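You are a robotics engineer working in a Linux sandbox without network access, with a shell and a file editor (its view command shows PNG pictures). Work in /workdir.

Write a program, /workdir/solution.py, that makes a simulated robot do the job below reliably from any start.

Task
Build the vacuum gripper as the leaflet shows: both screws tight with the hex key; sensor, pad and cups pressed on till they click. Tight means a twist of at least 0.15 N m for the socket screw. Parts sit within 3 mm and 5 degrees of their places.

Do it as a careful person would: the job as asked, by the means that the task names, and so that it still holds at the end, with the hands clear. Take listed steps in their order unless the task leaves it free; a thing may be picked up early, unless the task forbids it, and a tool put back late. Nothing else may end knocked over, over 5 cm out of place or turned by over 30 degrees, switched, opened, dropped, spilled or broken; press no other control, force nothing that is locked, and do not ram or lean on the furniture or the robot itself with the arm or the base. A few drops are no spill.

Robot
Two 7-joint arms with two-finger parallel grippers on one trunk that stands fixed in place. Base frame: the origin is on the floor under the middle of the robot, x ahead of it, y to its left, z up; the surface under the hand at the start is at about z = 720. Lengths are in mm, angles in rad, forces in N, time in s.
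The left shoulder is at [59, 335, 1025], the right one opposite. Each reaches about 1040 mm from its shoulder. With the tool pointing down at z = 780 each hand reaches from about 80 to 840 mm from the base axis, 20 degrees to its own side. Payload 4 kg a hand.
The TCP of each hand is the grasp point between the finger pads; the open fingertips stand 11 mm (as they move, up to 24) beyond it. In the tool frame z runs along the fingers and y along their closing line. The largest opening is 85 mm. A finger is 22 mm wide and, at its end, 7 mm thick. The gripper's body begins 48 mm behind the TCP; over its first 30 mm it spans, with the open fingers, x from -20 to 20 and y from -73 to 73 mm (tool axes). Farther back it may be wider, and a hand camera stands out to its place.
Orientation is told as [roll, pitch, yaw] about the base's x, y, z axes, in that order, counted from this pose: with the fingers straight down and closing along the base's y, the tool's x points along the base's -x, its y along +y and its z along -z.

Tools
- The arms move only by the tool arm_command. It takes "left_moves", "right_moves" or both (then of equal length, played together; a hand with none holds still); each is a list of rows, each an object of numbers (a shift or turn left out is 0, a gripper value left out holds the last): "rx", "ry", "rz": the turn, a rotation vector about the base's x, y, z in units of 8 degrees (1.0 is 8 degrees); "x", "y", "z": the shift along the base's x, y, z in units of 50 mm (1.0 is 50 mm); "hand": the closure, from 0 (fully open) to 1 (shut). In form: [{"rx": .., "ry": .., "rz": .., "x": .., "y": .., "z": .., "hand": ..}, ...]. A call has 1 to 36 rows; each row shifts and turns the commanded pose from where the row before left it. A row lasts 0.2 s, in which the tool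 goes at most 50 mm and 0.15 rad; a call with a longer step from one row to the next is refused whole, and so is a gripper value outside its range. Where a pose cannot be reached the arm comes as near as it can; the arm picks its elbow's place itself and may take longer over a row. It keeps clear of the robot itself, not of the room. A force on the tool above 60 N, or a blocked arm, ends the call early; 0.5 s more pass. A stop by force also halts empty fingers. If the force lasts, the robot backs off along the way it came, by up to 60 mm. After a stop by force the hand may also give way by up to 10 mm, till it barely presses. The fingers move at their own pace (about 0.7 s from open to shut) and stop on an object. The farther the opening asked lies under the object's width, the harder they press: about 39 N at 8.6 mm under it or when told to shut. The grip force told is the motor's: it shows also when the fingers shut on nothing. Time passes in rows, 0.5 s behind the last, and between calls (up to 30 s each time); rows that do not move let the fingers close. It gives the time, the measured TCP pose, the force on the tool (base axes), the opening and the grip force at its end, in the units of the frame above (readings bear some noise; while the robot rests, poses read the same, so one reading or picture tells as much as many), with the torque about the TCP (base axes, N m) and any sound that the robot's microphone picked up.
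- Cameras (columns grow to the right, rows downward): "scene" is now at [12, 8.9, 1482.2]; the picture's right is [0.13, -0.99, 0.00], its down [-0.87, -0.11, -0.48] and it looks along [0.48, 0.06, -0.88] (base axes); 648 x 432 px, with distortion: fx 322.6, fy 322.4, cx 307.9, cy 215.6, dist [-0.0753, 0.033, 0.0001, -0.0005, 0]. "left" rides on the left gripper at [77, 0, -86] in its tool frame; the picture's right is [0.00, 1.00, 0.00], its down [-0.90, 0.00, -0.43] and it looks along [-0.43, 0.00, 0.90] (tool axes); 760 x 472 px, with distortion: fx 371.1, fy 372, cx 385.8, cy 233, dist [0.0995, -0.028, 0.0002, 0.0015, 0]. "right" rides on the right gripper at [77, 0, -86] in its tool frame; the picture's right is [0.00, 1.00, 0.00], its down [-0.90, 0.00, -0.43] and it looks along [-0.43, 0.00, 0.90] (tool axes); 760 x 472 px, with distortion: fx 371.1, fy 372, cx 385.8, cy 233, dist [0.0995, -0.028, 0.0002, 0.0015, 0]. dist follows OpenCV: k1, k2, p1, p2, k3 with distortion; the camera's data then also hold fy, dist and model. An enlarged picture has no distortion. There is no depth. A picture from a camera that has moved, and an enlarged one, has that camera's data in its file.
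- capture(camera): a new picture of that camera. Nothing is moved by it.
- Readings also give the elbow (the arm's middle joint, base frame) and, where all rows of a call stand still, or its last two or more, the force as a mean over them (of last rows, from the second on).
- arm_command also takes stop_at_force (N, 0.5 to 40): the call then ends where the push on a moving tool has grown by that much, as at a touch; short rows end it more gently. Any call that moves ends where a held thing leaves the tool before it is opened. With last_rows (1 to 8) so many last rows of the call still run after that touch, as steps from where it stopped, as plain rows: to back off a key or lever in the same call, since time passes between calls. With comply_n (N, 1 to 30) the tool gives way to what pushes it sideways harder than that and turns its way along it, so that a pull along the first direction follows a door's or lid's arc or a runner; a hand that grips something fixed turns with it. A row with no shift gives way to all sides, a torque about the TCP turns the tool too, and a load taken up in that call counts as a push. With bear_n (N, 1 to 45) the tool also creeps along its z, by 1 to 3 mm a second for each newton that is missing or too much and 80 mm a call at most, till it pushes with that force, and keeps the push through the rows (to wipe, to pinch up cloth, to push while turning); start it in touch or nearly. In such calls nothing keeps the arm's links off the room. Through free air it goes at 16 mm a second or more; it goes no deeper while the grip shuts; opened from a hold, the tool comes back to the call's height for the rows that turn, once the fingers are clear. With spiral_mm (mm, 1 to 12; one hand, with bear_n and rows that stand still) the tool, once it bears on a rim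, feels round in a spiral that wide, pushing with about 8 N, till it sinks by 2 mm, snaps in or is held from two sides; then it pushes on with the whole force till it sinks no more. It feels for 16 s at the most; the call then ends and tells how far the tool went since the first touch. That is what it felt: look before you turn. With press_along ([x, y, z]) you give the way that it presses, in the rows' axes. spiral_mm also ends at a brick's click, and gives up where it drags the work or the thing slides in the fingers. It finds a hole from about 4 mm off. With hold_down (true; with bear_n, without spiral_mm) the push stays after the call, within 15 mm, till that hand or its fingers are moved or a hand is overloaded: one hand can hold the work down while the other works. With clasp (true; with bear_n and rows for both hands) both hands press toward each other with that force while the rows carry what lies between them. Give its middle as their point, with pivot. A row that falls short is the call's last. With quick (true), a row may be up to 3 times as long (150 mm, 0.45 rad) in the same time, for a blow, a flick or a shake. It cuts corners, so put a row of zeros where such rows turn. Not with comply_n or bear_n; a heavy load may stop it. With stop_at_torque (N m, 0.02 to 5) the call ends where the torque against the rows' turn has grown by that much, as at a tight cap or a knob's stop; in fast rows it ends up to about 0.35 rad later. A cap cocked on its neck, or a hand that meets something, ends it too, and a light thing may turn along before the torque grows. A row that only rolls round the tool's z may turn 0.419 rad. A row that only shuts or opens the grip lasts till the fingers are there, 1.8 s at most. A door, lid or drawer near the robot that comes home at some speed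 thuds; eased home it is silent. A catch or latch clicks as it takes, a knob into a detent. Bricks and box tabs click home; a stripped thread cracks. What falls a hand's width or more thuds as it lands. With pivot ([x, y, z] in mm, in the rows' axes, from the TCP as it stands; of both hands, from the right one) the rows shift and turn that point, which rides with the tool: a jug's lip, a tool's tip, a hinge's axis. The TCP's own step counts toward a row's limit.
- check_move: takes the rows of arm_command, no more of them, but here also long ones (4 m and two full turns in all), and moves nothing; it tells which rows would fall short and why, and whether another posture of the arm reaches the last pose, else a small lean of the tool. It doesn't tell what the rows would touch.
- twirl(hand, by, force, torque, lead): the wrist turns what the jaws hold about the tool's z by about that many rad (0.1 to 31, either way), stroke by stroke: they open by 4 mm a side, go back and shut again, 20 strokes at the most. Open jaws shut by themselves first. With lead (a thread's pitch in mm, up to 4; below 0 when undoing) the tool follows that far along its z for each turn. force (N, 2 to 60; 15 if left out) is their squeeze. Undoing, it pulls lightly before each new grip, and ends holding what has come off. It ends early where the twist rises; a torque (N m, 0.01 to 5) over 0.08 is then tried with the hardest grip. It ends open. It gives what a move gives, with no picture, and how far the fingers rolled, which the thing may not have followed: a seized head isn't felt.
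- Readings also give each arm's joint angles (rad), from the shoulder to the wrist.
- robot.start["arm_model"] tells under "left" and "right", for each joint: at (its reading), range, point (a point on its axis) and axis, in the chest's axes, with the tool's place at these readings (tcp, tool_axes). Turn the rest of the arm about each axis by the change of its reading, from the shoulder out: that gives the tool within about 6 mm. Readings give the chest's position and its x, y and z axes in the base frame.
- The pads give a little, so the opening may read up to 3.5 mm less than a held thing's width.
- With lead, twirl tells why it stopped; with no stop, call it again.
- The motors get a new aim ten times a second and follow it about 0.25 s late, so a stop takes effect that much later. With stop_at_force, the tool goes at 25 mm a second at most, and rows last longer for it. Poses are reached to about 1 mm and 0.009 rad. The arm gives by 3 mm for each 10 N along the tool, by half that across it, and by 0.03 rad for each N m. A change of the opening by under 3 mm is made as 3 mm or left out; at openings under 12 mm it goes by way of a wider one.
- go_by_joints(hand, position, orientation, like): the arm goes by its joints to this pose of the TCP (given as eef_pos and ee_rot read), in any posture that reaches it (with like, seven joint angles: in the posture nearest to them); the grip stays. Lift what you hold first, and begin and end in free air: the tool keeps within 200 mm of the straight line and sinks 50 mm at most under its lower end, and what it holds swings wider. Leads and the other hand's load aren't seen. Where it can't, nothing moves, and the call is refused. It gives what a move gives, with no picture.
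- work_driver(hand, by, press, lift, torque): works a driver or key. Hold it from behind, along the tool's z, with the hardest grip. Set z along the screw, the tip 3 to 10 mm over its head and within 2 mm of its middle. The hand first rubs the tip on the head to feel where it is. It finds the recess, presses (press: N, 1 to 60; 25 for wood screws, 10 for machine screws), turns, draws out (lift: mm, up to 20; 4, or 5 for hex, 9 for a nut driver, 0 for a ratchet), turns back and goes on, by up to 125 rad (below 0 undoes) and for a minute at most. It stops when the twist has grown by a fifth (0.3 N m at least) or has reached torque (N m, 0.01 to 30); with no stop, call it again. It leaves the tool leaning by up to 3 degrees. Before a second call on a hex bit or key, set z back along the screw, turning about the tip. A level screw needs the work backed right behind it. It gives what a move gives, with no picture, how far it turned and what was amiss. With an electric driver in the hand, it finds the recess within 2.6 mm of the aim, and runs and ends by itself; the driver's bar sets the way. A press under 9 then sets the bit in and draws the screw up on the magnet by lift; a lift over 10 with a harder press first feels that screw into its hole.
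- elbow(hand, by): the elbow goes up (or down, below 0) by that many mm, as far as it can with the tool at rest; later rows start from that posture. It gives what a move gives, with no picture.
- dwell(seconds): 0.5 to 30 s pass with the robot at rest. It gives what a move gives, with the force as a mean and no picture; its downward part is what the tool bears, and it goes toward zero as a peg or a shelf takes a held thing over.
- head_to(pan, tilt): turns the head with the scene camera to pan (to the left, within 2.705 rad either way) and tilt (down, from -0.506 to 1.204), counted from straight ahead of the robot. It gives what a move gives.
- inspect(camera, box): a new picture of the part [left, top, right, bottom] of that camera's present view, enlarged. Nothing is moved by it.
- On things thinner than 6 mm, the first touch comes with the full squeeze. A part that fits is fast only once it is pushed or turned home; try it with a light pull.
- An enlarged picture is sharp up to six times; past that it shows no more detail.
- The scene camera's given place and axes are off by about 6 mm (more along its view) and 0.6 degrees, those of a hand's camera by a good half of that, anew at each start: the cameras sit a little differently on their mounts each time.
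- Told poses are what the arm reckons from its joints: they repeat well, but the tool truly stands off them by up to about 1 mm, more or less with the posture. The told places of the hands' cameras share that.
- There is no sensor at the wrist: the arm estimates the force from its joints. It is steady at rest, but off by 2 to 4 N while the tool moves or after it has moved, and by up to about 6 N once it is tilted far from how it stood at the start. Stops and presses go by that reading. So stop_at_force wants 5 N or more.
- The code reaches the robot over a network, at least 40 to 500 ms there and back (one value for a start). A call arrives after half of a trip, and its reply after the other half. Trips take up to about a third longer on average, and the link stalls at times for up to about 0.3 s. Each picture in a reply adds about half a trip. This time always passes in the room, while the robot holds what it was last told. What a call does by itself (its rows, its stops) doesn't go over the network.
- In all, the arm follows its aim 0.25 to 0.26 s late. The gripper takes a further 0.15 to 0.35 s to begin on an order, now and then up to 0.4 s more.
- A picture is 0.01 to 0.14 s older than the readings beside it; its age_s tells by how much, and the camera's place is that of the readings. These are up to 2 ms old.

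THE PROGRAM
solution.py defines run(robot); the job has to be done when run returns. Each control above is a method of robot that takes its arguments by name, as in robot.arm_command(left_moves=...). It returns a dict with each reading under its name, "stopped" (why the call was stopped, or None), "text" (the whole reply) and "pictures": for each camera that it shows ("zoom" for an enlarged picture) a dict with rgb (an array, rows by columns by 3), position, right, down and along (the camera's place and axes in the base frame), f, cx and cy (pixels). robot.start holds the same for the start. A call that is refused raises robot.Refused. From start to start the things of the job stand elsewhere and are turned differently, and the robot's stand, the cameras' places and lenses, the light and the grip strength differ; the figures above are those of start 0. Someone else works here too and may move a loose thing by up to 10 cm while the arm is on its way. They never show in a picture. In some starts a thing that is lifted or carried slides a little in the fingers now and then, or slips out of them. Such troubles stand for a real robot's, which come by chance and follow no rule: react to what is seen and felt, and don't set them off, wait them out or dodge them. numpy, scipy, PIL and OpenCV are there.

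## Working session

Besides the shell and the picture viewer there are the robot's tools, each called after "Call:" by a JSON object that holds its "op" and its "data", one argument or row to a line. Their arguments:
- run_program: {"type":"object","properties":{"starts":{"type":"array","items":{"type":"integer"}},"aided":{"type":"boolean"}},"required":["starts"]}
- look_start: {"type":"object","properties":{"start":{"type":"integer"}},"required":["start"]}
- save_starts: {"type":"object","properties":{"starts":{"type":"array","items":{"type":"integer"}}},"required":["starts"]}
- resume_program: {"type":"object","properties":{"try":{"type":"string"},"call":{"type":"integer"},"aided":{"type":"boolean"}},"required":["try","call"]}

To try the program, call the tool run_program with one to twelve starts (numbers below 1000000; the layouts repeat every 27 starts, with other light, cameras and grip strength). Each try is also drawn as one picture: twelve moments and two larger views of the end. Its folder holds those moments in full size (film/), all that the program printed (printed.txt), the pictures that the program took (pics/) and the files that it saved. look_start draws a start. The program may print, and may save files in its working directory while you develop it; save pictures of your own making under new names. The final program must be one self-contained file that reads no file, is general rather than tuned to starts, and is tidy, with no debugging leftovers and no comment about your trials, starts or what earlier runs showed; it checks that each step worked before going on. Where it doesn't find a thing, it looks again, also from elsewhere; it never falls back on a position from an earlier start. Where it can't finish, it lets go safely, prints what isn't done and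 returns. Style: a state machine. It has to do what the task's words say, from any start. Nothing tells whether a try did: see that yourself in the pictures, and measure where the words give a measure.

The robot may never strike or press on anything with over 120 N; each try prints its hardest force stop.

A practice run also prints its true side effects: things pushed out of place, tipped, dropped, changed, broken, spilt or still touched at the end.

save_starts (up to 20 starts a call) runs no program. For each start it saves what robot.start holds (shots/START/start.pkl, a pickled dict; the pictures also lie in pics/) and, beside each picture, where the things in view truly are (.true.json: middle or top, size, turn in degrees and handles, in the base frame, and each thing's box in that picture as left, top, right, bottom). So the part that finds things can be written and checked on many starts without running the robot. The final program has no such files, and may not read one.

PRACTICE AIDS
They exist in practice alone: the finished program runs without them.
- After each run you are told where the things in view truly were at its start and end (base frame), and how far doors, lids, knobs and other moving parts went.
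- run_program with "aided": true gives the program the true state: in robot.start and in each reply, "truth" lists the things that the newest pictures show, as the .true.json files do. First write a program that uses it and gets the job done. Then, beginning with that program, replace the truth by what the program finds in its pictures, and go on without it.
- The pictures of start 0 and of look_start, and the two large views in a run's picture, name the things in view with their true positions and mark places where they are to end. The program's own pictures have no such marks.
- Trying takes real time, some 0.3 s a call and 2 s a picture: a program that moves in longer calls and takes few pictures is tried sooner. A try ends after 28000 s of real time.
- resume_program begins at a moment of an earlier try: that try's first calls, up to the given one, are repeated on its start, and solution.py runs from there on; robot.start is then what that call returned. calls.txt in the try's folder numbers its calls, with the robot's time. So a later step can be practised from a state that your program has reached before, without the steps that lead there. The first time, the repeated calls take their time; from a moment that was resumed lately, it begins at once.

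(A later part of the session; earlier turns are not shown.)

View /workdir/v/a.png

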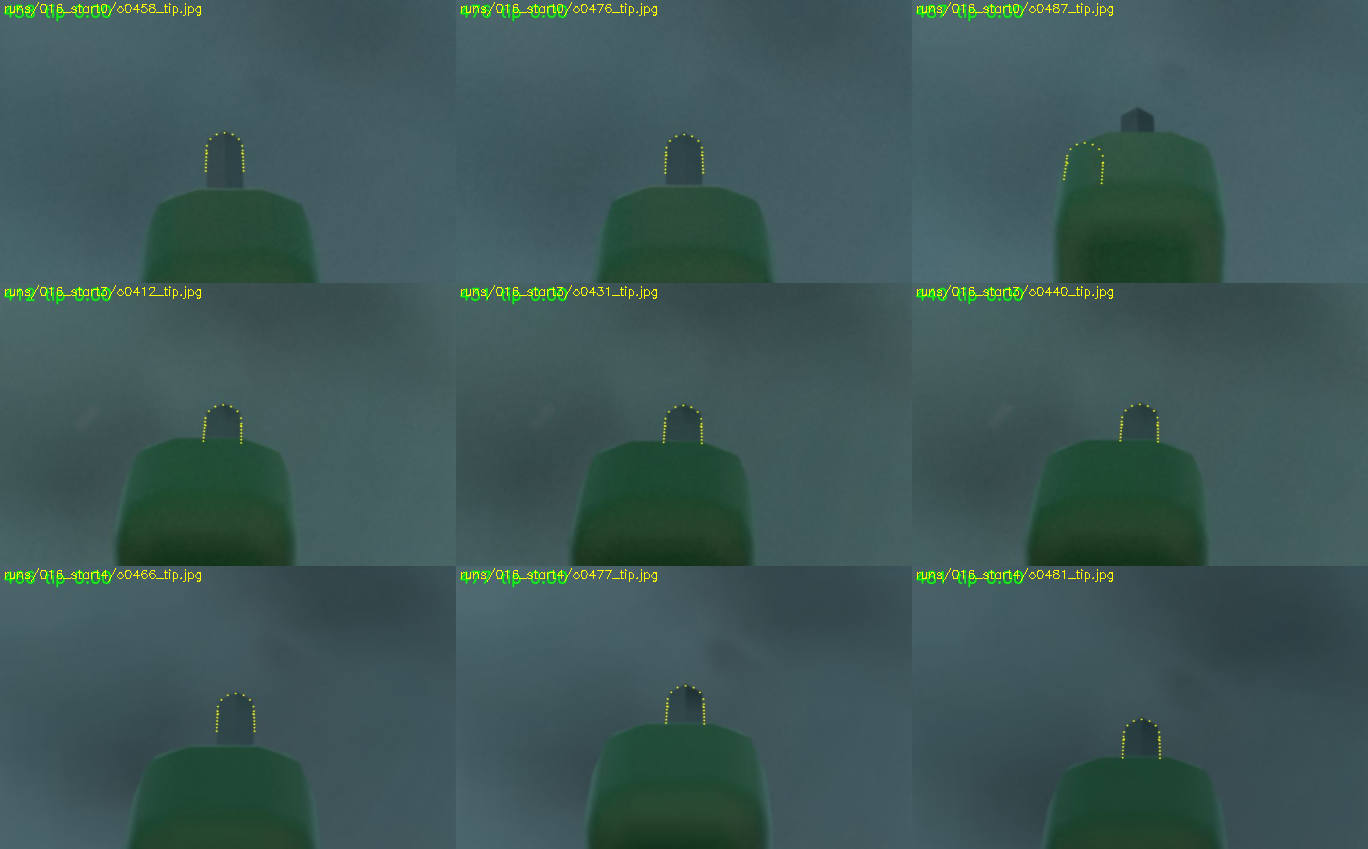

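```bash
cd /workdir && for s in 3 6 9 10; do echo "== $s"; grep -E "work_driver|measure_key|drive |PRINT|measure_work" runs/016_start$s/log.txt | awk '/measure_work/{last=$0; next} {if(last!="" && !done){print last; done=1}; print}' | sed -E "s/ +/ /g; s/\{'hand.*0.4\}//" | cut -c1-210 | awk '/measure_key|work_driver|drive |measure_work|tighten|key/' | head -34; done
```

```text
== 3
 402 746.3 measure_work R -> None <594.0 -81.1 769.5 t0@83 y0> 
 413 765.1 measure_key R -> None <0.4 -0.3 94.5 t180@82 y0> 
 413 765.1 drive R [615. -80.9 792.3]
 416 830.4 . work_driver  turned: 12.287 [616. -79.9 885.2] F [ 1. -1.5 -1.2]
 420 897.9 . work_driver  turned: 13.142 [616. -80.5 882.4] F [ 0.2 -1.5 -1. ]
 422 951.7 . work_driver  turned: 6.824 [614.5 -80.3 880.6] F [-0.5 -1.6 -1.2]
 426 1018.3 . work_driver  turned: 0.0|stopped: the bit has found no recess [614.3 -79.5 879.8] F [-0.2 -1.9 -1.4]
 427 1019.7 = drive False 
 432 1026.1 measure_key R -> None <0.0 -0.2 94.3 t180@59 y0> 
 432 1026.1 drive R [615. -80.9 792.3]
 435 1066.6 . work_driver  turned: 4.573|stopped: the twist has grown [615.1 -79.9 873.8] F [-0.8 -2.1 -0.9]
 436 1067.9 = drive True 
 441 1075.2 measure_key R -> None <-0.5 -0.0 94.0 t180@42 y0> 
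 441 1075.2 drive R [573. -81.2 792.3]
 447 1149.6 . work_driver  turned: 7.889 [572.7 -80.2 884.9] F [ 0. -0.5 -0.4]
 451 1216.0 . work_driver  turned: 0.0|stopped: the bit has found no recess [573.1 -84.1 884.1] F [ 1.1 -1.2 -0.6]
 452 1217.3 = drive False 
 457 1222.7 measure_key R -> None <-0.7 -0.0 94.0 t179@20 y0> 
 457 1222.7 drive R [573. -81.2 792.3]
 463 1284.4 . work_driver  turned: 12.462 [572.1 -79.4 882.6] F [ 0.7 -1.9 -1.6]
 467 1351.0 . work_driver  turned: 0.0|stopped: the bit has found no recess [573.2 -82.7 882. ] F [ 0.8 -2. -1.5]
 468 1352.4 = drive False 
 468 1352.4 PRINT tighten: the screw at (-21, 0) does not get tight
 474 1358.8 measure_key R -> None <-0.6 -0.0 94.0 t179@21 y0> 
 505 1409.2 measure_key R -> None <-0.1 -0.1 94.4 t180@141 y0> 
 505 1409.2 drive R [573.6 -80.6 792.6]
 511 1478.8 . work_driver  turned: 12.462 [572.8 -79.3 880.4] F [-0.5 -2. -1.2]
 513 1505.9 . work_driver  turned: 2.182|stopped: the twist has grown [572.8 -80.6 874.2] F [ 1.1 -0.6 0.5]
 514 1507.4 = drive True 
 519 1515.2 measure_key R -> None <-0.1 -0.1 94.4 t180@169 y0> 
== 6
 341 619.6 measure_work L -> None <642.9 -131.5 769.2 t0@-101 y-0> 
 395 710.1 measure_key R -> None <1.0 0.3 94.4 t179@176 y0> 
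 395 710.1 drive R [ 665.1 -131.5 792.5]
 401 789.5 . work_driver  turned: 6.475 [ 666.7 -129.5 889.6] F [ 3. 0.4 -0.2]
 405 855.8 . work_driver  turned: 0.0|stopped: the bit has found no recess [ 664.3 -132.5 888.3] F [ 1.1 -0.4 0.9]
 406 857.2 = drive False 
 410 862.2 measure_key R -> None <2.9 0.3 97.7 t179@173 y0> 
 410 862.2 drive R [ 665.1 -131.5 792.5]
 416 921.0 . work_driver  turned: 11.764 [ 665. -129.8 886.5] F [ 2.4 -0.1 -1.2]
 420 987.0 . work_driver  turned: 14.015 [ 664.3 -130.8 883.5] F [ 0.5 -0.2 -0.5]
 423 1052.6 . work_driver  turned: 0.0|stopped: the bit has found no recess [ 668.2 -131. 882.6] F [ 1.3 -0.3 0.1]
 424 1054.0 = drive False 
 424 1054.0 PRINT tighten: the screw at (21, 0) does not get tight
 429 1060.2 measure_key R -> None <2.2 0.4 97.4 t179@172 y0> 
 461 1106.6 measure_key R -> None <1.2 0.2 93.8 t179@161 y0> 
 461 1106.6 drive R [ 666. -131.7 792.4]
 467 1138.6 . work_driver  turned: 1.134|stopped: the twist has grown [ 666.8 -132.8 873.5] F [2.5 0.3 1.5]
 468 1140.1 = drive True 
 472 1145.8 measure_key R -> None <1.4 -0.2 93.8 t179@154 y0> 
 472 1145.8 drive R [ 624. -131. 792.4]
 478 1222.6 . work_driver  turned: 3.508|stopped: the bit has found no recess [ 625. -130.2 885. ] F [2.4 0.3 0.4]
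 479 1223.9 = drive False 
 483 1230.9 measure_key R -> None <1.5 0.3 97.7 t179@159 y0> 
 483 1230.9 drive R [ 624. -131. 792.4]
 489 1292.1 . work_driver  turned: 11.764 [ 623.5 -130.7 886.3] F [ 0.5 -0.9 -2.3]
 493 1360.9 . work_driver  turned: 13.858 [ 622.9 -130.5 884.2] F [ 0.5 -1.5 1.3]
 496 1388.7 . work_driver  turned: 4.189|stopped: the twist has grown [ 624.2 -130.6 878. ] F [ 1.4 -0.3 1.6]
 497 1390.2 = drive True 
 502 1398.3 measure_key R -> None <8.3 0.2 101.4 t176@170 y0> 
 524 1477.8 PRINT return_key: the key does not go into its place
 529 1483.9 measure_key R -> None <8.2 0.3 101.2 t176@172 y0> 
== 9
 426 732.3 measure_work R -> None <644.2 -31.0 769.7 t0@91 y0> 
 439 749.2 measure_key R -> None <-0.8 -0.1 94.6 t180@63 y0> 
 439 749.2 drive R [665.2 -31. 792.5]
 443 789.0 . work_driver  turned: 0.0|stopped: the bit has slid off the head [665.8 -32.9 883. ] F [ 1.1 0.3 -2.1]
 444 790.2 = drive False 
 449 797.4 measure_key R -> None <-1.2 0.0 94.5 t180@30 y0> 
 449 797.4 drive R [665.2 -31. 792.5]
 452 867.4 . work_driver  turned: 0.0|stopped: the bit has found no recess [664.6 -29.8 871.3] F [-0.8 0.8 -1.8]
 453 868.6 = drive False 
 453 868.6 PRINT tighten: the screw at (21, 0) does not get tight
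 458 874.7 measure_key R -> None <-1.0 0.1 94.7 t180@26 y0> 
 490 915.1 measure_key R -> None <-0.6 -0.2 94.0 t180@116 y0> 
 490 915.1 drive R [667.1 -31.2 792.5]
 496 962.8 . work_driver  turned: 6.51|stopped: it turns freely and follows no thread [667.4 -27. 875.7] F [ 0. 0.2 -3. ]
 497 964.0 = drive False 
 501 970.9 measure_key R -> None <-0.7 0.2 93.9 t180@113 y0> 
 501 970.9 drive R [667.1 -31.2 792.5]
 504 1040.1 . work_driver  turned: 0.0|stopped: the bit has found no recess [670.5 -33. 870.1] F [ 0.8 0.3 -1.3]
 505 1041.3 = drive False 
 505 1041.3 PRINT tighten: the screw at (21, 0) does not get tight
 510 1047.5 measure_key R -> None <-0.7 0.5 94.0 t180@115 y0> 
 539 1085.5 measure_key R -> None <-0.9 0.3 93.5 t180@0 y0> 
 539 1085.5 drive R [665.7 -31.3 792.6]
 544 1133.9 . work_driver  turned: 1.588|stopped: the bit has found no recess [668.7 -39. 875. ] F [ 0.3 0.3 -2.6]
 545 1135.1 = drive False 
 549 1141.6 measure_key R -> None <-1.2 0.5 93.4 t180@30 y0> 
 549 1141.6 drive R [665.7 -31.3 792.6]
 552 1183.8 . work_driver  turned: 6.51|stopped: it turns freely and follows no thread [666.7 -35.3 876.3] F [ 0.1 0.6 -2.4]
 553 1185.0 = drive False 
 553 1185.0 PRINT tighten: the screw at (21, 0) does not get tight
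 558 1193.7 measure_key R -> None <-1.0 0.4 93.5 t180@22 y0> 
 587 1232.0 measure_key R -> None <-0.5 0.1 94.6 t179@20 y0> 
 587 1232.0 drive R [666.3 -29.7 792.6]
 592 1279.5 . work_driver  turned: 7.383|stopped: it turns freely and follows no thread [669.3 -31.5 876.6] F [ 0. -1.4 -2.6]
== 10
 281 439.0 measure_work R -> None <594.3 20.2 768.9 t0@0 y0> 
 403 626.6 measure_key R -> None <0.3 0.1 94.2 t180@-123 y0> 
 403 626.6 drive R [615.8 20.7 792.1]
 406 694.5 . work_driver  turned: 0.0|stopped: the bit has found no recess [617. 23.5 888.1] F [-0.1 -0.3 -0.9]
 407 695.7 = drive False 
 411 702.6 measure_key R -> None <0.4 -0.2 94.2 t179@-107 y-0> 
 411 702.6 drive R [615.8 20.7 792.1]
 416 778.8 . work_driver  turned: 1.065 [618.1 20.5 886.9] F [ 0.9 -0.2 -2.4]
 418 823.0 . work_driver  turned: 0.0|stopped: the bit has slid off the head [613.8 23.4 883.7] F [ 0.8 -0.1 -1.7]
 419 824.2 = drive False 
 419 824.2 PRINT tighten: the screw at (21, 0) does not get tight
 424 829.2 measure_key R -> None <1.3 -0.6 94.5 t179@-155 y-0> 
 454 866.5 measure_key R -> None <0.2 -0.1 94.8 t180@-89 y0> 
 454 866.5 drive R [616.7 21.1 792.6]
 459 932.1 . work_driver  turned: 11.222 [614.3 19.2 883.7] F [ 0. 0. -2.5]
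 463 995.5 . work_driver  turned: 2.286 [615.4 18.3 883.4] F [-0.5 0.2 -2.7]
 466 1061.0 . work_driver  turned: 13.683 [615. 19. 880.9] F [ 0. 0.5 -1.1]
 470 1114.2 . work_driver  turned: 8.395 [615.1 18.3 878.4] F [-0.9 0.2 -1.6]
 474 1142.2 . work_driver  turned: 0.628|stopped: the twist has grown [615.6 19.2 873.1] F [ 0.4 -1. -1.1]
 475 1143.5 = drive True 
 480 1149.3 measure_key R -> None <-0.4 -0.4 94.5 t179@-65 y-0> 
 480 1149.3 drive R [574.7 21. 792.5]
 486 1219.3 . work_driver  turned: 0.0|stopped: the bit has found no recess [577.5 19. 885.6] F [-0.8 -0.4 -1.5]
 487 1220.5 = drive False 
 492 1227.8 measure_key R -> None <-0.6 -0.5 94.3 t180@-65 y0> 
 492 1227.8 drive R [574.7 21. 792.5]
 495 1295.0 . work_driver  turned: 0.0|stopped: the bit has found no recess [577.5 15.6 885.6] F [-0.2 0.1 -1.4]
 496 1296.2 = drive False 
 496 1296.2 PRINT tighten: the screw at (-21, 0) does not get tight
 502 1304.5 measure_key R -> None <-0.5 -0.6 94.4 t180@-67 y0> 
 534 1344.0 measure_key R -> None <-1.6 0.2 94.6 t179@-19 y0> 
 534 1344.0 drive R [574.7 21.2 792.1]
 539 1412.9 . work_driver  turned: 0.0|stopped: the bit has found no recess [578. 23.6 885. ] F [ 0. 0.2 -0.5]
 540 1414.0 = drive False 
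```

```bash
cd /workdir && grep -h -A1 "\. work_driver" runs/016_start*/log.txt | grep "\. \[" | sed -E 's/^ *[0-9]+ +[0-9.]+ +\. //; s/turned: [0-9.-]+/turned/' | sort | uniq -c | sort -rn | head; ./lg 016_start9 325 443 190 | grep -v -E "settle|still_holds"
```

```text
     49 ['turned']
     22 ['turned', 'stopped: the bit has found no recess']
     17 ['turned', 'stopped: the twist has grown']
      4 ['turned', 'stopped: it turns freely and follows no thread']
      3 ['turned', 'stopped: the bit has slid off the head']
 325 572.7 insert 
 325 572.7 insert R plate
 325 572.7 hover R [[<645.1 -30.8 769.8 t0@0 y-0> 0.00]] 29.30
 328 577.5 refit plate 0.81 moved [-0.2 -0.3 0.1] turned0.3 err[0.7 1.2 0.1] tilt0
 328 577.5 measure_grip R -> 0.72 <-0.3 -0.2 34.1 t180@50 y75> plate[644.7 -31.8 819.1] op17.30 err[0.7 1.2 0.1] tilt0 
 330 579.3 feel right <644.9 -30.6 813.9 t180@25 y75> step=5 -> -0.19 at[644.7 -29.8 813.7] F[-0.2 1.4 -4. ] op17.3 
 334 583.8 feel right <644.9 -30.6 803.6 t180@25 y75> step=3 -> 0.27 at[644.9 -30. 803.8] F[-0.1 0. -3. ] op17.3 
 335 585.0 set_width right 27.00 -> None op26.7 gf0.1 F[-0.6 -0.5 -2.3] 
 336 586.4 check 
 338 587.5 refit plate 0.78 moved [-0. 0.2 0.3] turned0.6 err[ 0.8 1.4 -0.2] tilt0
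 338 587.5 sits_right R None -> True 
 338 587.5 choose 
 338 587.5 plan [left right] screw[ 608. -191.4 731.8] [[<665.9 -30.8 763.3 t0@0 y-0> 0.00] [<665.9 -30.8 766.8 t0@0 y-0> 0.40] [<665.9 -30.8 769.8 t0@0 y-0> 0.80]] -> [9.97 (right at <617.9
 338 587.5 plan [left right] screw[ 567.1 -379.3 725.5] [[<665.9 -30.8 763.3 t0@0 y-0> 0.00] [<665.9 -30.8 766.8 t0@0 y-0> 0.40] [<665.9 -30.8 769.8 t0@0 y-0> 0.80]] -> [10.31 (right at <552
 338 587.5 pick 
 338 587.5 pick R screw[ 608. -191.4 731.8] (right at <617.9 -202.5 729.4 t81@132 y132> tool <600.8 -183.3 751.9 t180@-48 y-48> w13 way1)
 341 599.9 refit screw 0.77 moved [-0.3 -0.5 -0.1] turned0.2 err[-0.3 -0.9 0.7] tilt81
 342 602.7 feel right <600.5 -183.8 751.8 t180@-47 y-48> step=5 -> 0.10 at[ 600.5 -183.8 751.9] F[ 0.2 -0.4 -2. ] op21.9 
 343 603.9 set_width right 4.00 -> None op12.7 gf32.6 F[-0.2 -0.6 -1.9] 
 345 606.5 lay_down 
 345 606.5 lay_down R [<362.3 2.7 724.6 t81@-120 y-120>]
 345 606.5 hover R [[<362.3 2.7 724.6 t81@-120 y-120> 0.00]] 35
 348 611.6 refit screw 0.87 moved [ 0.1 -0.2 0.1] turned0.4 err[ 0.1 -0.1 0.5] tilt81
 348 611.6 measure_grip R -> 0.27 <25.5 0.2 22.5 t99@180 y180> screw[355.1 -11.1 761.5] op12.70 err[ 0.1 -0.1 0.5] tilt81 
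 349 613.9 feel right <349.4 -19.3 747.0 t180@-142 y60> step=5 -> -0.52 at[349.8 -19.5 746.5] F[-0.1 1.8 -0.2] op12.7 
 350 615.1 set_width right 22.00 -> None op21.6 gf0.1 F[-0.1 1.7 -0.1] 
 351 616.5 choose 
 351 616.5 make_sure screw[355.4 -10.2 726.4]
 357 623.0 recognise screw [v354 v357] [355.4 -10.2 726.4] -> <361.9 2.3 722.1 t80@-119 y-23> 0.78
 357 623.0 locate R screw [355.4 -10.2 726.4] screw[355.4 -10.2 726.4] -> <361.9 2.3 722.1 t80@-119 y-23> err[-0.2 -0.6 -0.2] tilt81 
 357 623.0 choose 
 357 623.0 plan [left right] screw[354.8 -10.6 724.8] [[<665.9 -30.8 763.3 t0@0 y-0> 0.00] [<665.9 -30.8 766.8 t0@0 y-0> 0.40] [<665.9 -30.8 769.8 t0@0 y-0> 0.80]] -> [7.95 (left at <361.9 2
 357 623.0 plan [left right] screw[ 567.1 -379.3 725.5] [[<665.9 -30.8 763.3 t0@0 y-0> 0.00] [<665.9 -30.8 766.8 t0@0 y-0> 0.40] [<665.9 -30.8 769.8 t0@0 y-0> 0.80]] -> [10.68 (right at <552
 357 623.0 pick 
 357 623.0 pick L screw[354.8 -10.6 724.8] (left at <361.9 2.3 722.1 t80@-119 y61> tool <345.4 -27.8 747.4 t136@61 y-119> w13 way1)
 361 635.6 refit screw 0.93 moved [-0.1 -0. 0.2] turned0.3 err[-0.3 -0.6 -0.1] tilt81
 362 638.6 feel left <345.2 -27.7 747.5 t136@61 y-119> step=5 -> -0.11 at[345.6 -27.8 747.5] F[-2.8 -2.3 1.2] op22.4 
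 363 640.0 set_width left 4.00 -> None op12.7 gf29.2 F[-3. -2.8 1.8] 
 365 642.7 insert 
 365 642.7 insert L screw at (21, 0)
 365 642.7 hover L [[<665.9 -29.8 763.5 t0@0 y0> 0.00] [<665.9 -29.8 767.0 t0@0 y0> 0.40] [<665.9 -29.8 770.0 t0@0 y0> 0.80]] 35.70
 368 648.8 refit screw 0.75 moved [-0.6 -0.2 -0. ] turned0.3 err[0.3 0.1 1.2] tilt2
 368 648.8 measure_grip L -> 0.71 <-7.8 0.2 41.5 t144@0 y180> screw[666.3 -29.9 820.2] op12.70 err[0.3 0.1 1.2] tilt2 
 369 648.8 refit plate 0.71 moved [-0.7 -0.6 0.3] turned0.2 err[0.2 1.6 0. ] tilt0
 370 650.8 feel left <647.0 -30.1 818.6 t144@-0 y-0> step=5 -> -0.66 at[646.7 -30.8 818. ] F[-0.2 0.3 3.2] op12.7 
 374 655.6 . arm_command {'stop_at_force': 6.0} stopped in row 4 (left hand): the force on the tool changed by as much as was asked; the commanded pose now lies on the row's line, as far alo
 374 655.6 feel left <647.0 -30.1 808.4 t144@-0 y-0> step=3 -> 3.39 at[648. -30. 811.8] F[-0.4 0. 2.9] op12.7 
 374 655.6 wriggle L
 375 666.1 . arm_command {'bear_n': 8, 'spiral_mm': 4, 'press_along': [0, 0, -1]} stopped in row 3 (left hand): it sank and bears again, or is held from two sides; the commanded pose is now 
 376 667.3 set_width left 22.00 -> None op21.6 gf0.1 F[-1.8 1.2 2.3] 
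 377 668.7 check 
 379 669.8 refit screw 0.40 moved [0.8 0. 0.9] turned0.5 err[-1. -0.4 -0.8] tilt14
 379 669.8 sits_right L None -> True 
 379 669.8 choose 
 379 669.8 plan [left right] screw[ 567.1 -379.3 725.5] [[<623.9 -30.7 763.3 t0@0 y-0> 0.00] [<623.9 -30.7 766.8 t0@0 y-0> 0.40] [<623.9 -30.7 769.8 t0@0 y-0> 0.80]] -> [9.79 (right at <552.
 379 669.8 pick 
 379 669.8 pick R screw[ 567.1 -379.3 725.5] (right at <552.5 -381.9 723.1 t81@10 y-170> tool <579.9 -377.0 748.6 t162@-170 y10> w13 way1)
 383 677.8 refit screw 0.97 moved [ 0.3 -0.1 -0.1] turned0.2 err[ 0.4 -0.3 0.5] tilt81
 384 680.6 feel right <580.2 -377.0 748.5 t162@-170 y10> step=5 -> -0.34 at[ 580.7 -376.8 748. ] F[0.2 0.8 0.3] op21.9 
 387 684.7 set_width right 4.00 -> None op12.7 gf31.8 F[1.3 1.2 0.5] 
 389 687.2 lay_down 
 389 687.2 lay_down R [<342.2 -117.6 724.6 t81@30 y-150>]
 389 687.2 hover R [[<342.2 -117.6 724.6 t81@30 y-150> 0.00]] 35
 392 691.3 refit screw 0.93 moved [-0.1 -0.1 0.3] turned0.4 err[ 0.9 -0.1 -0.2] tilt82
 392 691.3 measure_grip R -> 0.42 <-19.3 -0.0 32.6 t117@0 y180> screw[ 354.9 -110.1 761.8] op12.70 err[ 0.9 -0.1 -0.2] tilt82 
 393 693.7 feel right <367.0 -103.1 749.2 t161@-149 y30> step=5 -> -1.03 at[ 366.7 -103. 748.2] F[ 0. -0.1 -1.7] op12.7 
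 394 694.9 set_width right 22.00 -> None op21.9 gf0.1 F[ 0. 0.1 -1.6] 
 395 696.1 choose 
 395 696.1 make_sure screw[ 354.8 -110. 725.7]
 401 701.3 recognise screw [v398 v401] [ 354.8 -110. 725.7] -> <341.4 -116.8 722.8 t81@29 y-43> 0.92
 401 701.3 locate R screw [ 354.8 -110. 725.7] screw[ 354.8 -110. 725.7] -> <341.4 -116.8 722.8 t81@29 y-43> err[0.3 0.4 0.2] tilt81 
 401 701.3 choose 
 401 701.3 plan [left right] screw[ 354.3 -109.6 725.2] [[<623.9 -30.7 763.3 t0@0 y-0> 0.00] [<623.9 -30.7 766.8 t0@0 y-0> 0.40] [<623.9 -30.7 769.8 t0@0 y-0> 0.80]] -> [6.84 (right at <341.
 401 701.3 pick 
 401 701.3 pick R screw[ 354.3 -109.6 725.2] (right at <341.4 -116.8 722.8 t81@29 y-151> tool <371.8 -99.9 747.4 t135@-151 y29> w13 way1)
 404 705.6 refit screw 0.96 moved [ 0.9 0.1 -0.1] turned0.3 err[1.2 0.5 0. ] tilt81
 405 708.2 feel right <372.7 -99.7 747.2 t135@-151 y29> step=5 -> 0.64 at[372.8 -99.5 747.9] F[ 0.2 1.7 -2.4] op21.9 
 407 710.4 set_width right 4.00 -> None op12.7 gf32.4 F[ 0.8 2.6 -2.2] 
 409 712.9 insert 
 409 712.9 insert R screw at (-21, 0)
 409 712.9 hover R [[<623.9 -30.7 763.3 t0@0 y-0> 0.00] [<623.9 -30.7 766.8 t0@0 y-0> 0.40] [<623.9 -30.7 769.8 t0@0 y-0> 0.80]] 35.70
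 411 719.3 . elbow {'hand': 'right', 'by': 200} [605.8 -24.9 843.2] F [-0.2 -0.4 -2.7]
 413 720.4 refit screw 0.52 moved [-1.2 -0. -0.1] turned0.6 err[-0.4 0.2 0.9] tilt1
 413 720.4 measure_grip R -> 1.39 <-8.1 0.3 41.4 t145@0 y180> screw[622.6 -29.8 819.9] op12.70 err[-0.4 0.2 0.9] tilt1 
 414 720.4 refit plate 0.72 moved [-1.3 0.2 0.7] turned0.1 err[-0.5 1.5 0.1] tilt0
 415 722.4 feel right <605.9 -25.6 819.1 t145@-15 y-15> step=5 -> 0.41 at[605.9 -26.4 819.5] F[-1.2 0.5 -1.9] op12.7 
 418 725.8 feel right <605.9 -25.6 808.9 t145@-15 y-15> step=3 -> -0.07 at[605. -25.5 808.8] F[-0.7 0.5 -2.2] op12.7 
 419 727.2 set_width right 22.00 -> None op21.9 gf0.1 F[-0.4 -0.1 -1.9] 
 420 728.4 check 
 422 729.5 refit screw 0.72 moved [0.5 0.1 0.6] turned0.1 err[-1. -0.5 1.1] tilt0
 422 729.5 sits_right R None -> True 
 422 729.5 choose 
 422 729.5 fetch_key 
 426 732.3 refit plate 0.67 moved [ 0.7 -0.5 0.1] turned0.1 err[0.2 1. 0.2] tilt0
 426 732.3 pick R key[ 625.1 -450.6 776.7] (right at <625.2 -450.7 723.7 t0@131 y0> tool <625.0 -450.5 818.1 t180@-49 y0> w16 way1)
 429 736.5 refit key 0.61 moved [-0.3 -0.4 -0.3] turned0.5 
 430 739.1 feel right <624.7 -450.9 817.8 t180@-50 y-0> step=5 -> 0.60 at[ 624. -451.6 818.4] F[ 0.4 0.3 -2.5] op24.8 
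 433 742.3 set_width right 0 -> None op15.7 gf40.2 F[-0.6 0. -1.1] 
 435 744.8 tighten 
 438 749.2 tip 0.00
 439 749.2 refit key 0.65 moved [-0. -0.3 0. ] turned0.5 
 439 749.2 measure_grip R -> 0.79 <-0.8 -0.1 94.6 t180@63 y0> key[ 355.2 -209.6 823.9] op15.70 
 439 749.2 measure_key R -> None <-0.8 -0.1 94.6 t180@63 y0> 
 439 749.2 drive R [665.2 -31. 792.5]
 441 755.5 feel right <666.0 -30.7 893.1 t180@0 y27> step=5 -> -0.66 at[665.9 -31.8 892.5] F[ 0. -0.3 -1.5] op15.7 
 443 789.0 . work_driver {'hand': 'right', 'by': 90, 'press': 10, 'lift': 5, 'torque': 0.4} turned: 0.0|stopped: the bit has slid off the head [665.8 -32.9 883. ] F [ 1.1 0.3 -2.1]
```

```bash
cd /workdir && grep -E "work_driver|measure_key|drive |PRINT" runs/016_start9/log.txt | sed -E "s/ +/ /g; s/\{'hand.*0.4\}//" | cut -c1-170 | awk '$1>590' | head -30; ls runs/016_start9 | grep -v -E "^(o|p|ck)[0-9]"; ls runs/016_start9/film
```

```text
 592 1279.5 . work_driver  turned: 7.383|stopped: it turns freely and follows no thread [669.3 -31.5 876.6] F [ 0. -1.4 -2.6]
 593 1280.7 = drive False 
 597 1287.6 measure_key R -> None <-0.8 0.3 94.5 t179@24 y0> 
 597 1287.6 drive R [666.3 -29.7 792.6]
 600 1356.7 . work_driver  turned: 0.0|stopped: the bit has found no recess [671.5 -32.2 870.6] F [ 0.3 0.5 -2.3]
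 601 1357.9 = drive False 
 601 1357.9 PRINT tighten: the screw at (21, 0) does not get tight
 602 1359.0 PRINT recover: the key cannot be put there as it lies in the fingers
 606 1364.1 measure_key R -> None <-0.7 0.3 94.6 t179@15 y0> 
 635 1403.4 measure_key R -> None <-0.2 0.3 94.0 t180@81 y0> 
 635 1403.4 drive R [666.4 -29.4 792.5]
 639 1474.5 . work_driver  turned: 0.0|stopped: the bit has found no recess [670. -25.4 870.3] F [-0.8 1.3 -1. ]
 640 1475.7 = drive False 
 644 1482.3 measure_key R -> None <-0.4 0.4 94.0 t180@79 y0> 
 644 1482.3 drive R [666.4 -29.4 792.5]
 650 1554.4 . work_driver  turned: 0.0|stopped: the bit has found no recess [670.3 -31. 871.2] F [-0.8 1.5 -2.4]
 651 1555.6 = drive False 
 651 1555.6 PRINT tighten: the screw at (21, 0) does not get tight
 656 1561.8 measure_key R -> None <0.1 0.4 94.2 t180@172 y0> 
 685 1601.3 measure_key R -> None <0.8 0.4 95.2 t179@-161 y-0> 
 685 1601.3 drive R [666.3 -29.5 792.6]
 691 1651.8 . work_driver  turned: 7.383|stopped: it turns freely and follows no thread [671.9 -29.9 876.7] F [-0.4 -0.2 -1.5]
 692 1653.8 = drive False 
 696 1660.5 measure_key R -> None <0.8 0.5 95.1 t179@-172 y-0> 
 696 1660.5 drive R [666.3 -29.5 792.6]
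 702 1715.2 . work_driver  turned: 0.0|stopped: the bit has found no recess [666.6 -29.7 887. ] F [0.1 0.5 5.9]
 703 1716.5 = drive False 
 703 1716.5 PRINT tighten: the screw at (21, 0) does not get tight
 709 1723.8 measure_key R -> None <1.0 0.4 95.2 t179@164 y-0> 
 742 1770.7 measure_key R -> None <0.7 0.3 94.2 t180@150 y0> 
calls.txt
film
film.png
log.txt
pics
printed.txt
solution.py
00_0s.png
01_48s.png
02_137s.png
03_234s.png
04_364s.png
05_599s.png
06_963s.png
07_1280s.png
08_1652s.png
09_2094s.png
10_2962s.png
11_3303s.png
```

```bash
cd /workdir && ./lg 016_start0 474 560 200 | grep -v -E "settle|still_holds" | cut -c1-200 | head -60
```

```text
 474 969.3 . elbow {'hand': 'right', 'by': 200} [394.6 -89.5 865.3] F [-1.4 -3.1 -1.6]
 476 970.4 tip 0.00
 477 970.4 refit key 0.58 moved [-0.4 -0.6 0.5] turned0.8 
 477 970.4 measure_grip R -> 1.51 <-2.2 0.5 93.9 t179@-11 y-0> key[393.9 -90.4 824.3] op15.60 
 477 970.4 measure_key R -> None <-2.2 0.5 93.9 t179@-11 y-0> 
 477 970.4 drive R [623.9 -30.7 792.1]
 479 975.7 feel right <625.5 -29.2 892.0 t180@0 y28> step=5 -> -1.06 at[625.5 -29.6 890.9] F[ 1. -2.4 -1.4] op15.6 
 482 1031.2 . work_driver {'hand': 'right', 'by': 90, 'press': 10, 'lift': 5, 'torque': 0.4} turned: 0.0|stopped: the bit has found no recess [624.7 -29.7 892.2] F [-0.8 -2. 4.3]
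 485 1037.3 . elbow {'hand': 'right', 'by': 200} [396.8 -88.9 864.7] F [ 0. -1.1 -1.3]
 487 1038.4 tip 0.00
 488 1038.4 refit key 0.25 moved [-0.2 -0.2 0.2] turned0.2 
 488 1038.4 refit key 0.21 moved [-0.2 -0.1 -0. ] turned0.3 
 488 1038.4 refit key 0.36 moved [-0.3 -0.1 -1. ] turned3.3 
 488 1038.4 refit key 0.36 moved [-0.6 -0.3 0.1] turned1.0 
 488 1038.4 refit key 0.28 moved [-0.3 -0.1 -0.3] turned0.7 
 488 1038.4 refit key 0.18 moved [-0.4 -0.2 -0.1] turned1.4 
 488 1038.4 measure_grip R -> 12.30 <9.4 0.6 97.9 t176@-172 y-0> key[401.7 -85.6 819.6] op15.60 
 488 1038.4 measure_key R -> None <9.4 0.6 97.9 t176@-172 y-0> 
 488 1038.4 !! tighten Trouble the key leans in the fingers
 488 1038.4 PRINT tighten: the key leans in the fingers
 488 1038.4 recover 
 488 1038.4 return_key 
 491 1041.3 tip 0.00
 492 1041.3 refit key 0.38 moved [-0.4 -0.2 0.2] turned0.5 
 492 1041.3 refit key 0.38 moved [-0.1 -0.1 -0.1] turned0.2 
 492 1041.3 refit key 0.41 moved [ 0.2 0.3 -0.6] turned0.8 
 492 1041.3 refit key 0.27 moved [ 0.3 0.3 -0.8] turned1.5 
 492 1041.3 refit key 0.29 moved [-0.1 -0.1 -0.2] turned0.8 
 492 1041.3 refit key 0.28 moved [ 0.1 -0.1 -1. ] turned0.6 
 492 1041.3 measure_grip R -> 0.80 <8.6 0.8 97.7 t177@-167 y-0> key[392.1 -91.3 823.8] op15.60 
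 492 1041.3 measure_key R -> None <8.6 0.8 97.7 t177@-167 y-0> 
 492 1041.3 insert R key at (-20, -420)
 492 1041.3 hover R [[<625.1 -450.7 726.0 t0@0 y0> 0.00]] 52
 494 1047.4 feel right <622.1 -451.1 857.1 t177@167 y-0> step=5 -> 0.49 at[ 622.5 -450.3 857.6] F[-0.5 -0.3 -0.6] op15.6 
 498 1051.7 . arm_command {'stop_at_force': 6.0} stopped in row 2 (right hand): the force on the tool changed by as much as was asked; the commanded pose now lies on the row's line, as far along as th
 498 1051.7 feel right <622.1 -451.1 824.1 t177@167 y-0> step=5 -> 33.65 at[ 622.4 -450.7 857.7] F[-0.8 -1.4 -0.5] op15.6 
 498 1051.7 wriggle R
 499 1068.9 . arm_command {'bear_n': 8, 'spiral_mm': 4, 'press_along': [0, 0, -1]} [ 622.2 -451.3 857.7] F [ 1.5 -2.4 5.4]
 501 1071.2 feel right <622.1 -451.1 857.1 t177@167 y-0> step=5 -> 0.37 at[ 621.6 -452. 857.4] F[-0.6 -2.1 1.3] op15.6 
 505 1075.5 . arm_command {'stop_at_force': 6.0} stopped in row 2 (right hand): the force on the tool changed by as much as was asked; the commanded pose now lies on the row's line, as far along as th
 505 1075.5 feel right <622.1 -451.1 824.1 t177@167 y-0> step=5 -> 33.46 at[ 621.1 -450.7 857.5] F[ 0.5 -2.7 0.7] op15.6 
 505 1075.5 wriggle R
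 506 1092.8 . arm_command {'bear_n': 8, 'spiral_mm': 4, 'press_along': [0, 0, -1]} [ 621.4 -451. 857.6] F [ 0.4 -1.1 6.6]
 508 1095.1 feel right <622.1 -451.1 857.1 t177@167 y-0> step=5 -> 0.64 at[ 621.6 -451.7 857.6] F[-1.3 -2. -1.1] op15.6 
 512 1099.4 . arm_command {'stop_at_force': 6.0} stopped in row 3 (right hand): the force on the tool changed by as much as was asked; the commanded pose now lies on the row's line, as far along as th
 512 1099.4 feel right <622.1 -451.1 824.1 t177@167 y-0> step=5 -> 33.57 at[ 621.8 -452.5 857.6] F[-1.2 -1.7 -1.2] op15.6 
 512 1099.4 wriggle R
 513 1116.7 . arm_command {'bear_n': 8, 'spiral_mm': 4, 'press_along': [0, 0, -1]} [ 622.3 -452.4 857.6] F [ 1. -0.9 4.6]
 515 1118.6 recover 
 516 1119.8 return_key 
 517 1122.6 . arm_command {} stopped in row 11 (right hand): the held thing left the tool; the commanded pose is now the measured one [ 445.6 -183. 880. ] F [ 0.1 -1.8 -2.4]
 517 1122.6 !! measure_key Slipped the fingers have closed further on the part
 517 1122.6 !! return_key Slipped the fingers have closed further on the part
 517 1122.6 PRINT return_key: the fingers have closed further on the part
 517 1122.6 recover 
 519 1125.0 search [key] [ 450. -180.4 835. ] 140
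 528 1134.5 scan 3 views
 528 1134.5 sightings [key] <generator object install.<locals>.sc at False -> {<prog.Kind object at 0x7f649cb4ccd0>: [ 
528 1134 seen key: 0.00[ 401. -161.] 0.00[ 425. -145.] cpu2.5
 528 1134.5 choose 
```

```bash
cd /workdir && ./lg 016_start4 476 600 220 | grep -v -E "settle" | cut -c1-220 | head -50
```

```text
 476 785.1 still_holds R -> True op15.5 gf36.7 
 477 785.1 tip 0.00
 477 785.1 still_holds R -> True op15.5 gf36.7 
 478 785.1 refit key 0.39 moved [ 1.2 0.9 -1. ] turned0.5 
 478 785.1 refit key 0.46 moved [-0.2 -0.1 -0.6] turned0.1 
 478 785.1 refit key 0.52 moved [ 0. 0.1 -2. ] turned2.2 
 478 785.1 refit key 0.36 moved [-1. -0.7 0. ] turned2.1 
 478 785.1 refit key 0.38 moved [ 0.1 0.1 -1.9] turned3.3 
 478 785.1 refit key 0.30 moved [-0.3 -0.2 -0.5] turned0.4 
 478 785.1 measure_grip R -> 5.96 <5.5 0.1 98.2 t178@-179 y0> key[ 347.2 -109.4 819.7] op15.50 
 478 785.1 measure_key R -> None <5.5 0.1 98.2 t178@-179 y0> 
 478 785.1 !! tighten Trouble the key leans in the fingers
 478 785.1 PRINT tighten: the key leans in the fingers
 478 785.1 recover 
 478 785.1 still_holds R -> True op15.5 gf36.7 
 478 785.1 return_key 
 480 787.6 still_holds R -> True op15.5 gf37.5 
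 481 787.6 tip 0.00
 481 787.6 still_holds R -> True op15.5 gf37.5 
 482 787.6 refit key 0.59 moved [-0.3 -0.4 0.2] turned0.3 
 482 787.6 measure_grip R -> 0.65 <5.1 -0.0 98.0 t178@174 y1> key[ 342.8 -112.4 823.9] op15.50 
 482 787.6 measure_key R -> None <5.1 -0.0 98.0 t178@174 y1> 
 482 787.6 insert R key at (-20, -420)
 482 787.6 hover R [[<575.0 -449.6 726.0 t0@0 y0> 0.00]] 52
 483 789.5 . arm_command {} stopped in row 6 (right hand): the held thing left the tool; the commanded pose is now the measured one [ 418.7 -227.2 880.1] F [-1.8 -1.6 1.2]
 483 789.5 !! hover Slipped the fingers have closed further on the part
 483 789.5 !! insert Slipped the fingers have closed further on the part
 483 789.5 !! return_key Slipped the fingers have closed further on the part
 483 789.5 PRINT return_key: the fingers have closed further on the part
 483 789.5 recover 
 484 790.6 still_holds R -> False op0.0 gf29.6 
 485 791.9 search [key] [ 420.6 -226.1 835. ] 140
 494 802.2 scan 3 views
 494 802.2 sightings [key] <generator object install.<locals>.sc at False -> {<prog.Kind object at 0x7fb6586fccd0>: [ 
494 802 seen key: 0.34[ 383. -240.] 0.01[ 391. -279.] 0.00[ 419. -264.] cpu2.9
 500 809.5 recognise key [v497 v500] [ 382.7 -240. 723.1] -> <359.3 -191.1 727.0 t89@-62 y28> 0.74
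 500 809.5 locate R key [ 382.7 -240. 723.1] -> <359.3 -191.1 727.0 t89@-62 y28> cpu2.2
 500 809.5 choose 
 500 809.5 plan [left right] key[ 384. -238. 727.5] [[<573.2 -449.5 724.9 t0@-86 y-0> 0.00]] -> [11.53 (right at <359.3 -191.1 727.0 t89@-62 y28> tool <407.4 -282.0 741.4 t136@118 y-63> w70 way1) (right at <573.2 -449.5 
 500 809.5 pick 
 500 809.5 pick R key[ 384. -238. 727.5] (right at <359.3 -191.1 727.0 t89@-62 y28> tool <407.4 -282.0 741.4 t136@118 y-63> w70 way1)
 503 815.0 refit key 0.88 moved [ 0.3 1.1 -0.2] turned0.6 
 504 817.8 feel right <407.7 -281.1 740.7 t135@118 y-62> step=5 -> -0.73 at[ 407.7 -280.6 740.1] F[-1.3 -3.2 1.9] op79.7 
 507 821.5 set_width right 61 -> None op70.1 gf36.3 F[-0.9 -2.2 1.1] 
 509 823.9 return_key 
 511 830.1 still_holds R -> True op70.1 gf36.4 
 512 830.1 tip 0.00
 512 830.1 still_holds R -> True op70.1 gf36.4 
 513 830.1 refit key 0.87 moved [ 0.7 0.6 -0.8] turned2.4 
 513 830.1 measure_grip R -> 3.53 <-60.9 0.1 84.5 t137@-0 y-90> key[374.8 -87.6 807.5] op70.10 
```

```bash
cd /workdir && ./lg 016_start4 513 640 200 | grep -v -E "settle|still_holds" | cut -c1-200 | head -48
```

```text
 513 830.1 refit key 0.87 moved [ 0.7 0.6 -0.8] turned2.4 
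 513 830.1 measure_grip R -> 3.53 <-60.9 0.1 84.5 t137@-0 y-90> key[374.8 -87.6 807.5] op70.10 
 513 830.1 measure_key R -> None <-60.9 0.1 84.5 t137@-0 y-90> 
 513 830.1 insert R key at (-20, -420)
 513 830.1 hover R [[<575.0 -449.6 726.0 t0@0 y0> 0.00]] 52
 514 832.5 . arm_command {} heard: thud, thud|stopped in row 8 (right hand): the held thing left the tool; the commanded pose is now the measured one [ 447. -178.8 920.3] F [-2.9 0.3 1.1]
 514 832.5 !! hover Slipped the fingers have closed further on the part
 514 832.5 !! insert Slipped the fingers have closed further on the part
 514 832.5 !! return_key Slipped the fingers have closed further on the part
 514 832.5 PRINT return_key: the fingers have closed further on the part
 514 832.5 recover 
 516 834.7 search [key] [ 422.1 -188.8 875.9] 140
 525 844.0 scan 3 views
 525 844.0 sightings [key] <generator object install.<locals>.sc at False -> {<prog.Kind object at 0x7fb6586fccd0>: [ 
525 844 seen key: 0.61[ 528. -131.] 0.28[ 490. -145.] cpu2.0
 531 851.3 recognise key [v528 v531] [ 528. -131. 726.9] -> <580.7 -119.5 729.7 t88@-165 y-75> 0.72
 531 851.3 locate R key [ 528. -131. 726.9] -> <580.7 -119.5 729.7 t88@-165 y-75> cpu2.9
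 531 851.3 choose 
 531 851.3 plan [left right] key[ 529.5 -133.1 731.4] [[<573.2 -449.5 724.9 t0@-86 y-0> 0.00]] -> [inf None None] 
 531 851.3 unblock key[ 529.5 -133.1 731.4] [[<573.2 -449.5 724.9 t0@-86 y-0> 0.00]]
 531 851.3 plan [left right] key[ 529.5 -133.1 731.4] [[<573.2 -449.5 724.9 t0@-86 y-0> 0.00]] [collar[505.3 -87.6 725. ]] -> [inf None None] 
 531 851.3 plan [left right] key[ 529.5 -133.1 731.4] [[<573.2 -449.5 724.9 t0@-86 y-0> 0.00]] [collar[505.3 -87.6 725. ] cup[476.9 -13.6 729.4]] -> [inf None None] 
 531 851.3 plan [left right] key[ 529.5 -133.1 731.4] [[<573.2 -449.5 724.9 t0@-86 y-0> 0.00]] [collar[505.3 -87.6 725. ] cup[476.9 -13.6 729.4] cup[ 664.7 -118.6 729.4]] -> [inf None None] 
 531 851.3 plan [left right] key[ 529.5 -133.1 731.4] [[<573.2 -449.5 724.9 t0@-86 y-0> 0.00]] daring=1.50 -> [inf None None] 
 531 851.3 plan [left right] key[ 529.5 -133.1 731.4] [[<573.2 -449.5 724.9 t0@-86 y-0> 0.00]] daring=3.50 -> [inf None None] 
 531 851.3 !! choose Trouble no grip is found for the key
 531 851.3 PRINT choose: no grip is found for the key
 531 851.3 recover 
 531 851.3 choose 
 531 851.3 make_sure key[ 529.5 -133.1 731.4]
 537 860.5 recognise key [v534 v537] [ 529.5 -133.1 731.4] -> <581.4 -120.7 733.2 t90@-166 y-76> 0.68
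 537 860.5 locate R key [ 529.5 -133.1 731.4] key[ 529.5 -133.1 731.4] -> <581.4 -120.7 733.2 t90@-166 y-76> cpu2.7
 537 860.5 choose 
 537 860.5 plan [left right] key[ 530. -133.8 733.1] [[<573.2 -449.5 724.9 t0@-86 y-0> 0.00]] -> [inf None None] 
 537 860.5 unblock key[ 530. -133.8 733.1] [[<573.2 -449.5 724.9 t0@-86 y-0> 0.00]]
 537 860.5 plan [left right] key[ 530. -133.8 733.1] [[<573.2 -449.5 724.9 t0@-86 y-0> 0.00]] [collar[505.3 -87.6 725. ]] -> [inf None None] 
 537 860.5 plan [left right] key[ 530. -133.8 733.1] [[<573.2 -449.5 724.9 t0@-86 y-0> 0.00]] [collar[505.3 -87.6 725. ] cup[476.9 -13.6 729.4]] -> [inf None None] 
 537 860.5 plan [left right] key[ 530. -133.8 733.1] [[<573.2 -449.5 724.9 t0@-86 y-0> 0.00]] [collar[505.3 -87.6 725. ] cup[476.9 -13.6 729.4] cup[ 664.7 -118.6 729.4]] -> [inf None None] 
 537 860.5 plan [left right] key[ 530. -133.8 733.1] [[<573.2 -449.5 724.9 t0@-86 y-0> 0.00]] daring=1.50 -> [inf None None] 
 537 860.5 plan [left right] key[ 530. -133.8 733.1] [[<573.2 -449.5 724.9 t0@-86 y-0> 0.00]] daring=3.50 -> [inf None None] 
 537 860.5 !! choose Trouble no grip is found for the key
 537 860.5 PRINT choose: no grip is found for the key
 537 860.5 recover 
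 537 860.5 choose 
 537 860.5 make_sure key[ 530. -133.8 733.1]
 543 869.1 recognise key [v540 v543] [ 530. -133.8 733.1] -> <580.1 -117.5 734.1 t91@-164 y-74> 0.60
 543 869.1 locate R key [ 530. -133.8 733.1] key[ 530. -133.8 733.1] -> <580.1 -117.5 734.1 t91@-164 y-74> cpu2.0
 543 869.1 choose 
```

```bash
cd /workdir && grep -E "PRINT" runs/016_start8/log.txt | cut -c1-120| head; grep -n -E "plan .*key|recognise key" runs/016_start8/log.txt | sed -E 's/ +/ /g' | cut -c1-230 | head -12;  grep -n -E "plan .*key|recognise key" runs/016_start0/log.txt | sed -E 's/ +/ /g' | cut -c1-230 | head -12
```

```text
 352  571.5 PRINT tighten: the fingers have closed further on the part
 369  592.4 PRINT choose: no grip is found for the key
 375  604.6 PRINT choose: no grip is found for the key
 381  617.0 PRINT choose: no grip is found for the key
 387  628.4 PRINT choose: no grip is found for the key
 393  640.0 PRINT choose: no grip is found for the key
 399  651.2 PRINT choose: no grip is found for the key
 405  662.1 PRINT choose: no grip is found for the key
 411  673.4 PRINT choose: no grip is found for the key
 417  684.9 PRINT choose: no grip is found for the key
145: 233 372.2 recognise key [v230 v233] [ 584. -452. 776.] -> <574.2 -450.5 722.7 t1@42 y-0> 0.75
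386: 369 592.4 recognise key [v366 v369] [ 366.7 -283. 732.2] -> <419.4 -295.8 728.3 t90@165 y-105> 0.69
390: 369 592.4 plan [left right] key[ 368.1 -282.5 728.3] [[<575.0 -449.7 724.1 t0@-128 y0> 0.00]] -> [inf None None] 
392: 369 592.4 plan [left right] key[ 368.1 -282.5 728.3] [[<575.0 -449.7 724.1 t0@-128 y0> 0.00]] [spring[ 405.7 -159.9 728. ]] -> [inf None None] 
393: 369 592.4 plan [left right] key[ 368.1 -282.5 728.3] [[<575.0 -449.7 724.1 t0@-128 y0> 0.00]] daring=1.50 -> [inf None None] 
394: 369 592.4 plan [left right] key[ 368.1 -282.5 728.3] [[<575.0 -449.7 724.1 t0@-128 y0> 0.00]] daring=3.50 -> [inf None None] 
404: 375 604.6 recognise key [v372 v375] [ 368.1 -282.5 728.3] -> <419.0 -296.6 728.1 t90@165 y-105> 0.73
408: 375 604.6 plan [left right] key[ 367.8 -283. 728.3] [[<575.0 -449.7 724.1 t0@-128 y0> 0.00]] -> [inf None None] 
410: 375 604.6 plan [left right] key[ 367.8 -283. 728.3] [[<575.0 -449.7 724.1 t0@-128 y0> 0.00]] [spring[ 405.7 -159.9 728. ]] -> [inf None None] 
411: 375 604.6 plan [left right] key[ 367.8 -283. 728.3] [[<575.0 -449.7 724.1 t0@-128 y0> 0.00]] daring=1.50 -> [inf None None] 
412: 375 604.6 plan [left right] key[ 367.8 -283. 728.3] [[<575.0 -449.7 724.1 t0@-128 y0> 0.00]] daring=3.50 -> [inf None None] 
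422: 381 617.0 recognise key [v378 v381] [ 367.8 -283. 728.3] -> <419.5 -296.6 728.5 t89@165 y-105> 0.69
158: 255 425.2 recognise key [v252 v255] [ 629. -452. 776.] -> <625.6 -451.0 723.4 t0@122 y-0> 0.71
662: 638 1272.7 recognise key [v635 v638] [ 448. -166.6 753.3] -> <482.9 -216.6 729.3 t90@131 y-139> 0.76
666: 638 1272.7 plan [left right] key[ 447.8 -176.8 728.9] [[<624.7 -450.8 726.8 t0@129 y-0> 0.00]] -> [11.81 (right at <482.9 -216.6 729.3 t90@131 y-139> tool <414.7 -139.2 741.8 t135@-49 y132> w70 way1) (right at <624.7 -450.8 7
952: 810 1811.4 recognise key [v807 v810] [ 625.3 -452.7 802.9] -> None 0.00
1045:1015 2074.5 recognise key [v1012 v1015] [ 635.4 -486.9 732.8] -> <643.2 -436.8 739.4 t96@-100 y-10> 0.29
1047:1018 2080.3 recognise key [v1012 v1015 v1018] [ 635.4 -486.9 732.8] -> <643.1 -437.5 739.2 t97@-100 y-10> 0.26
1051:1024 2088.7 recognise key [v1021 v1024] [ 615.9 -513.3 741. ] -> <646.2 -436.5 737.2 t93@-101 y-11> 0.30
1053:1027 2093.7 recognise key [v1021 v1024 v1027] [ 615.9 -513.3 741. ] -> <655.3 -440.6 732.8 t91@-108 y-18> 0.23
```

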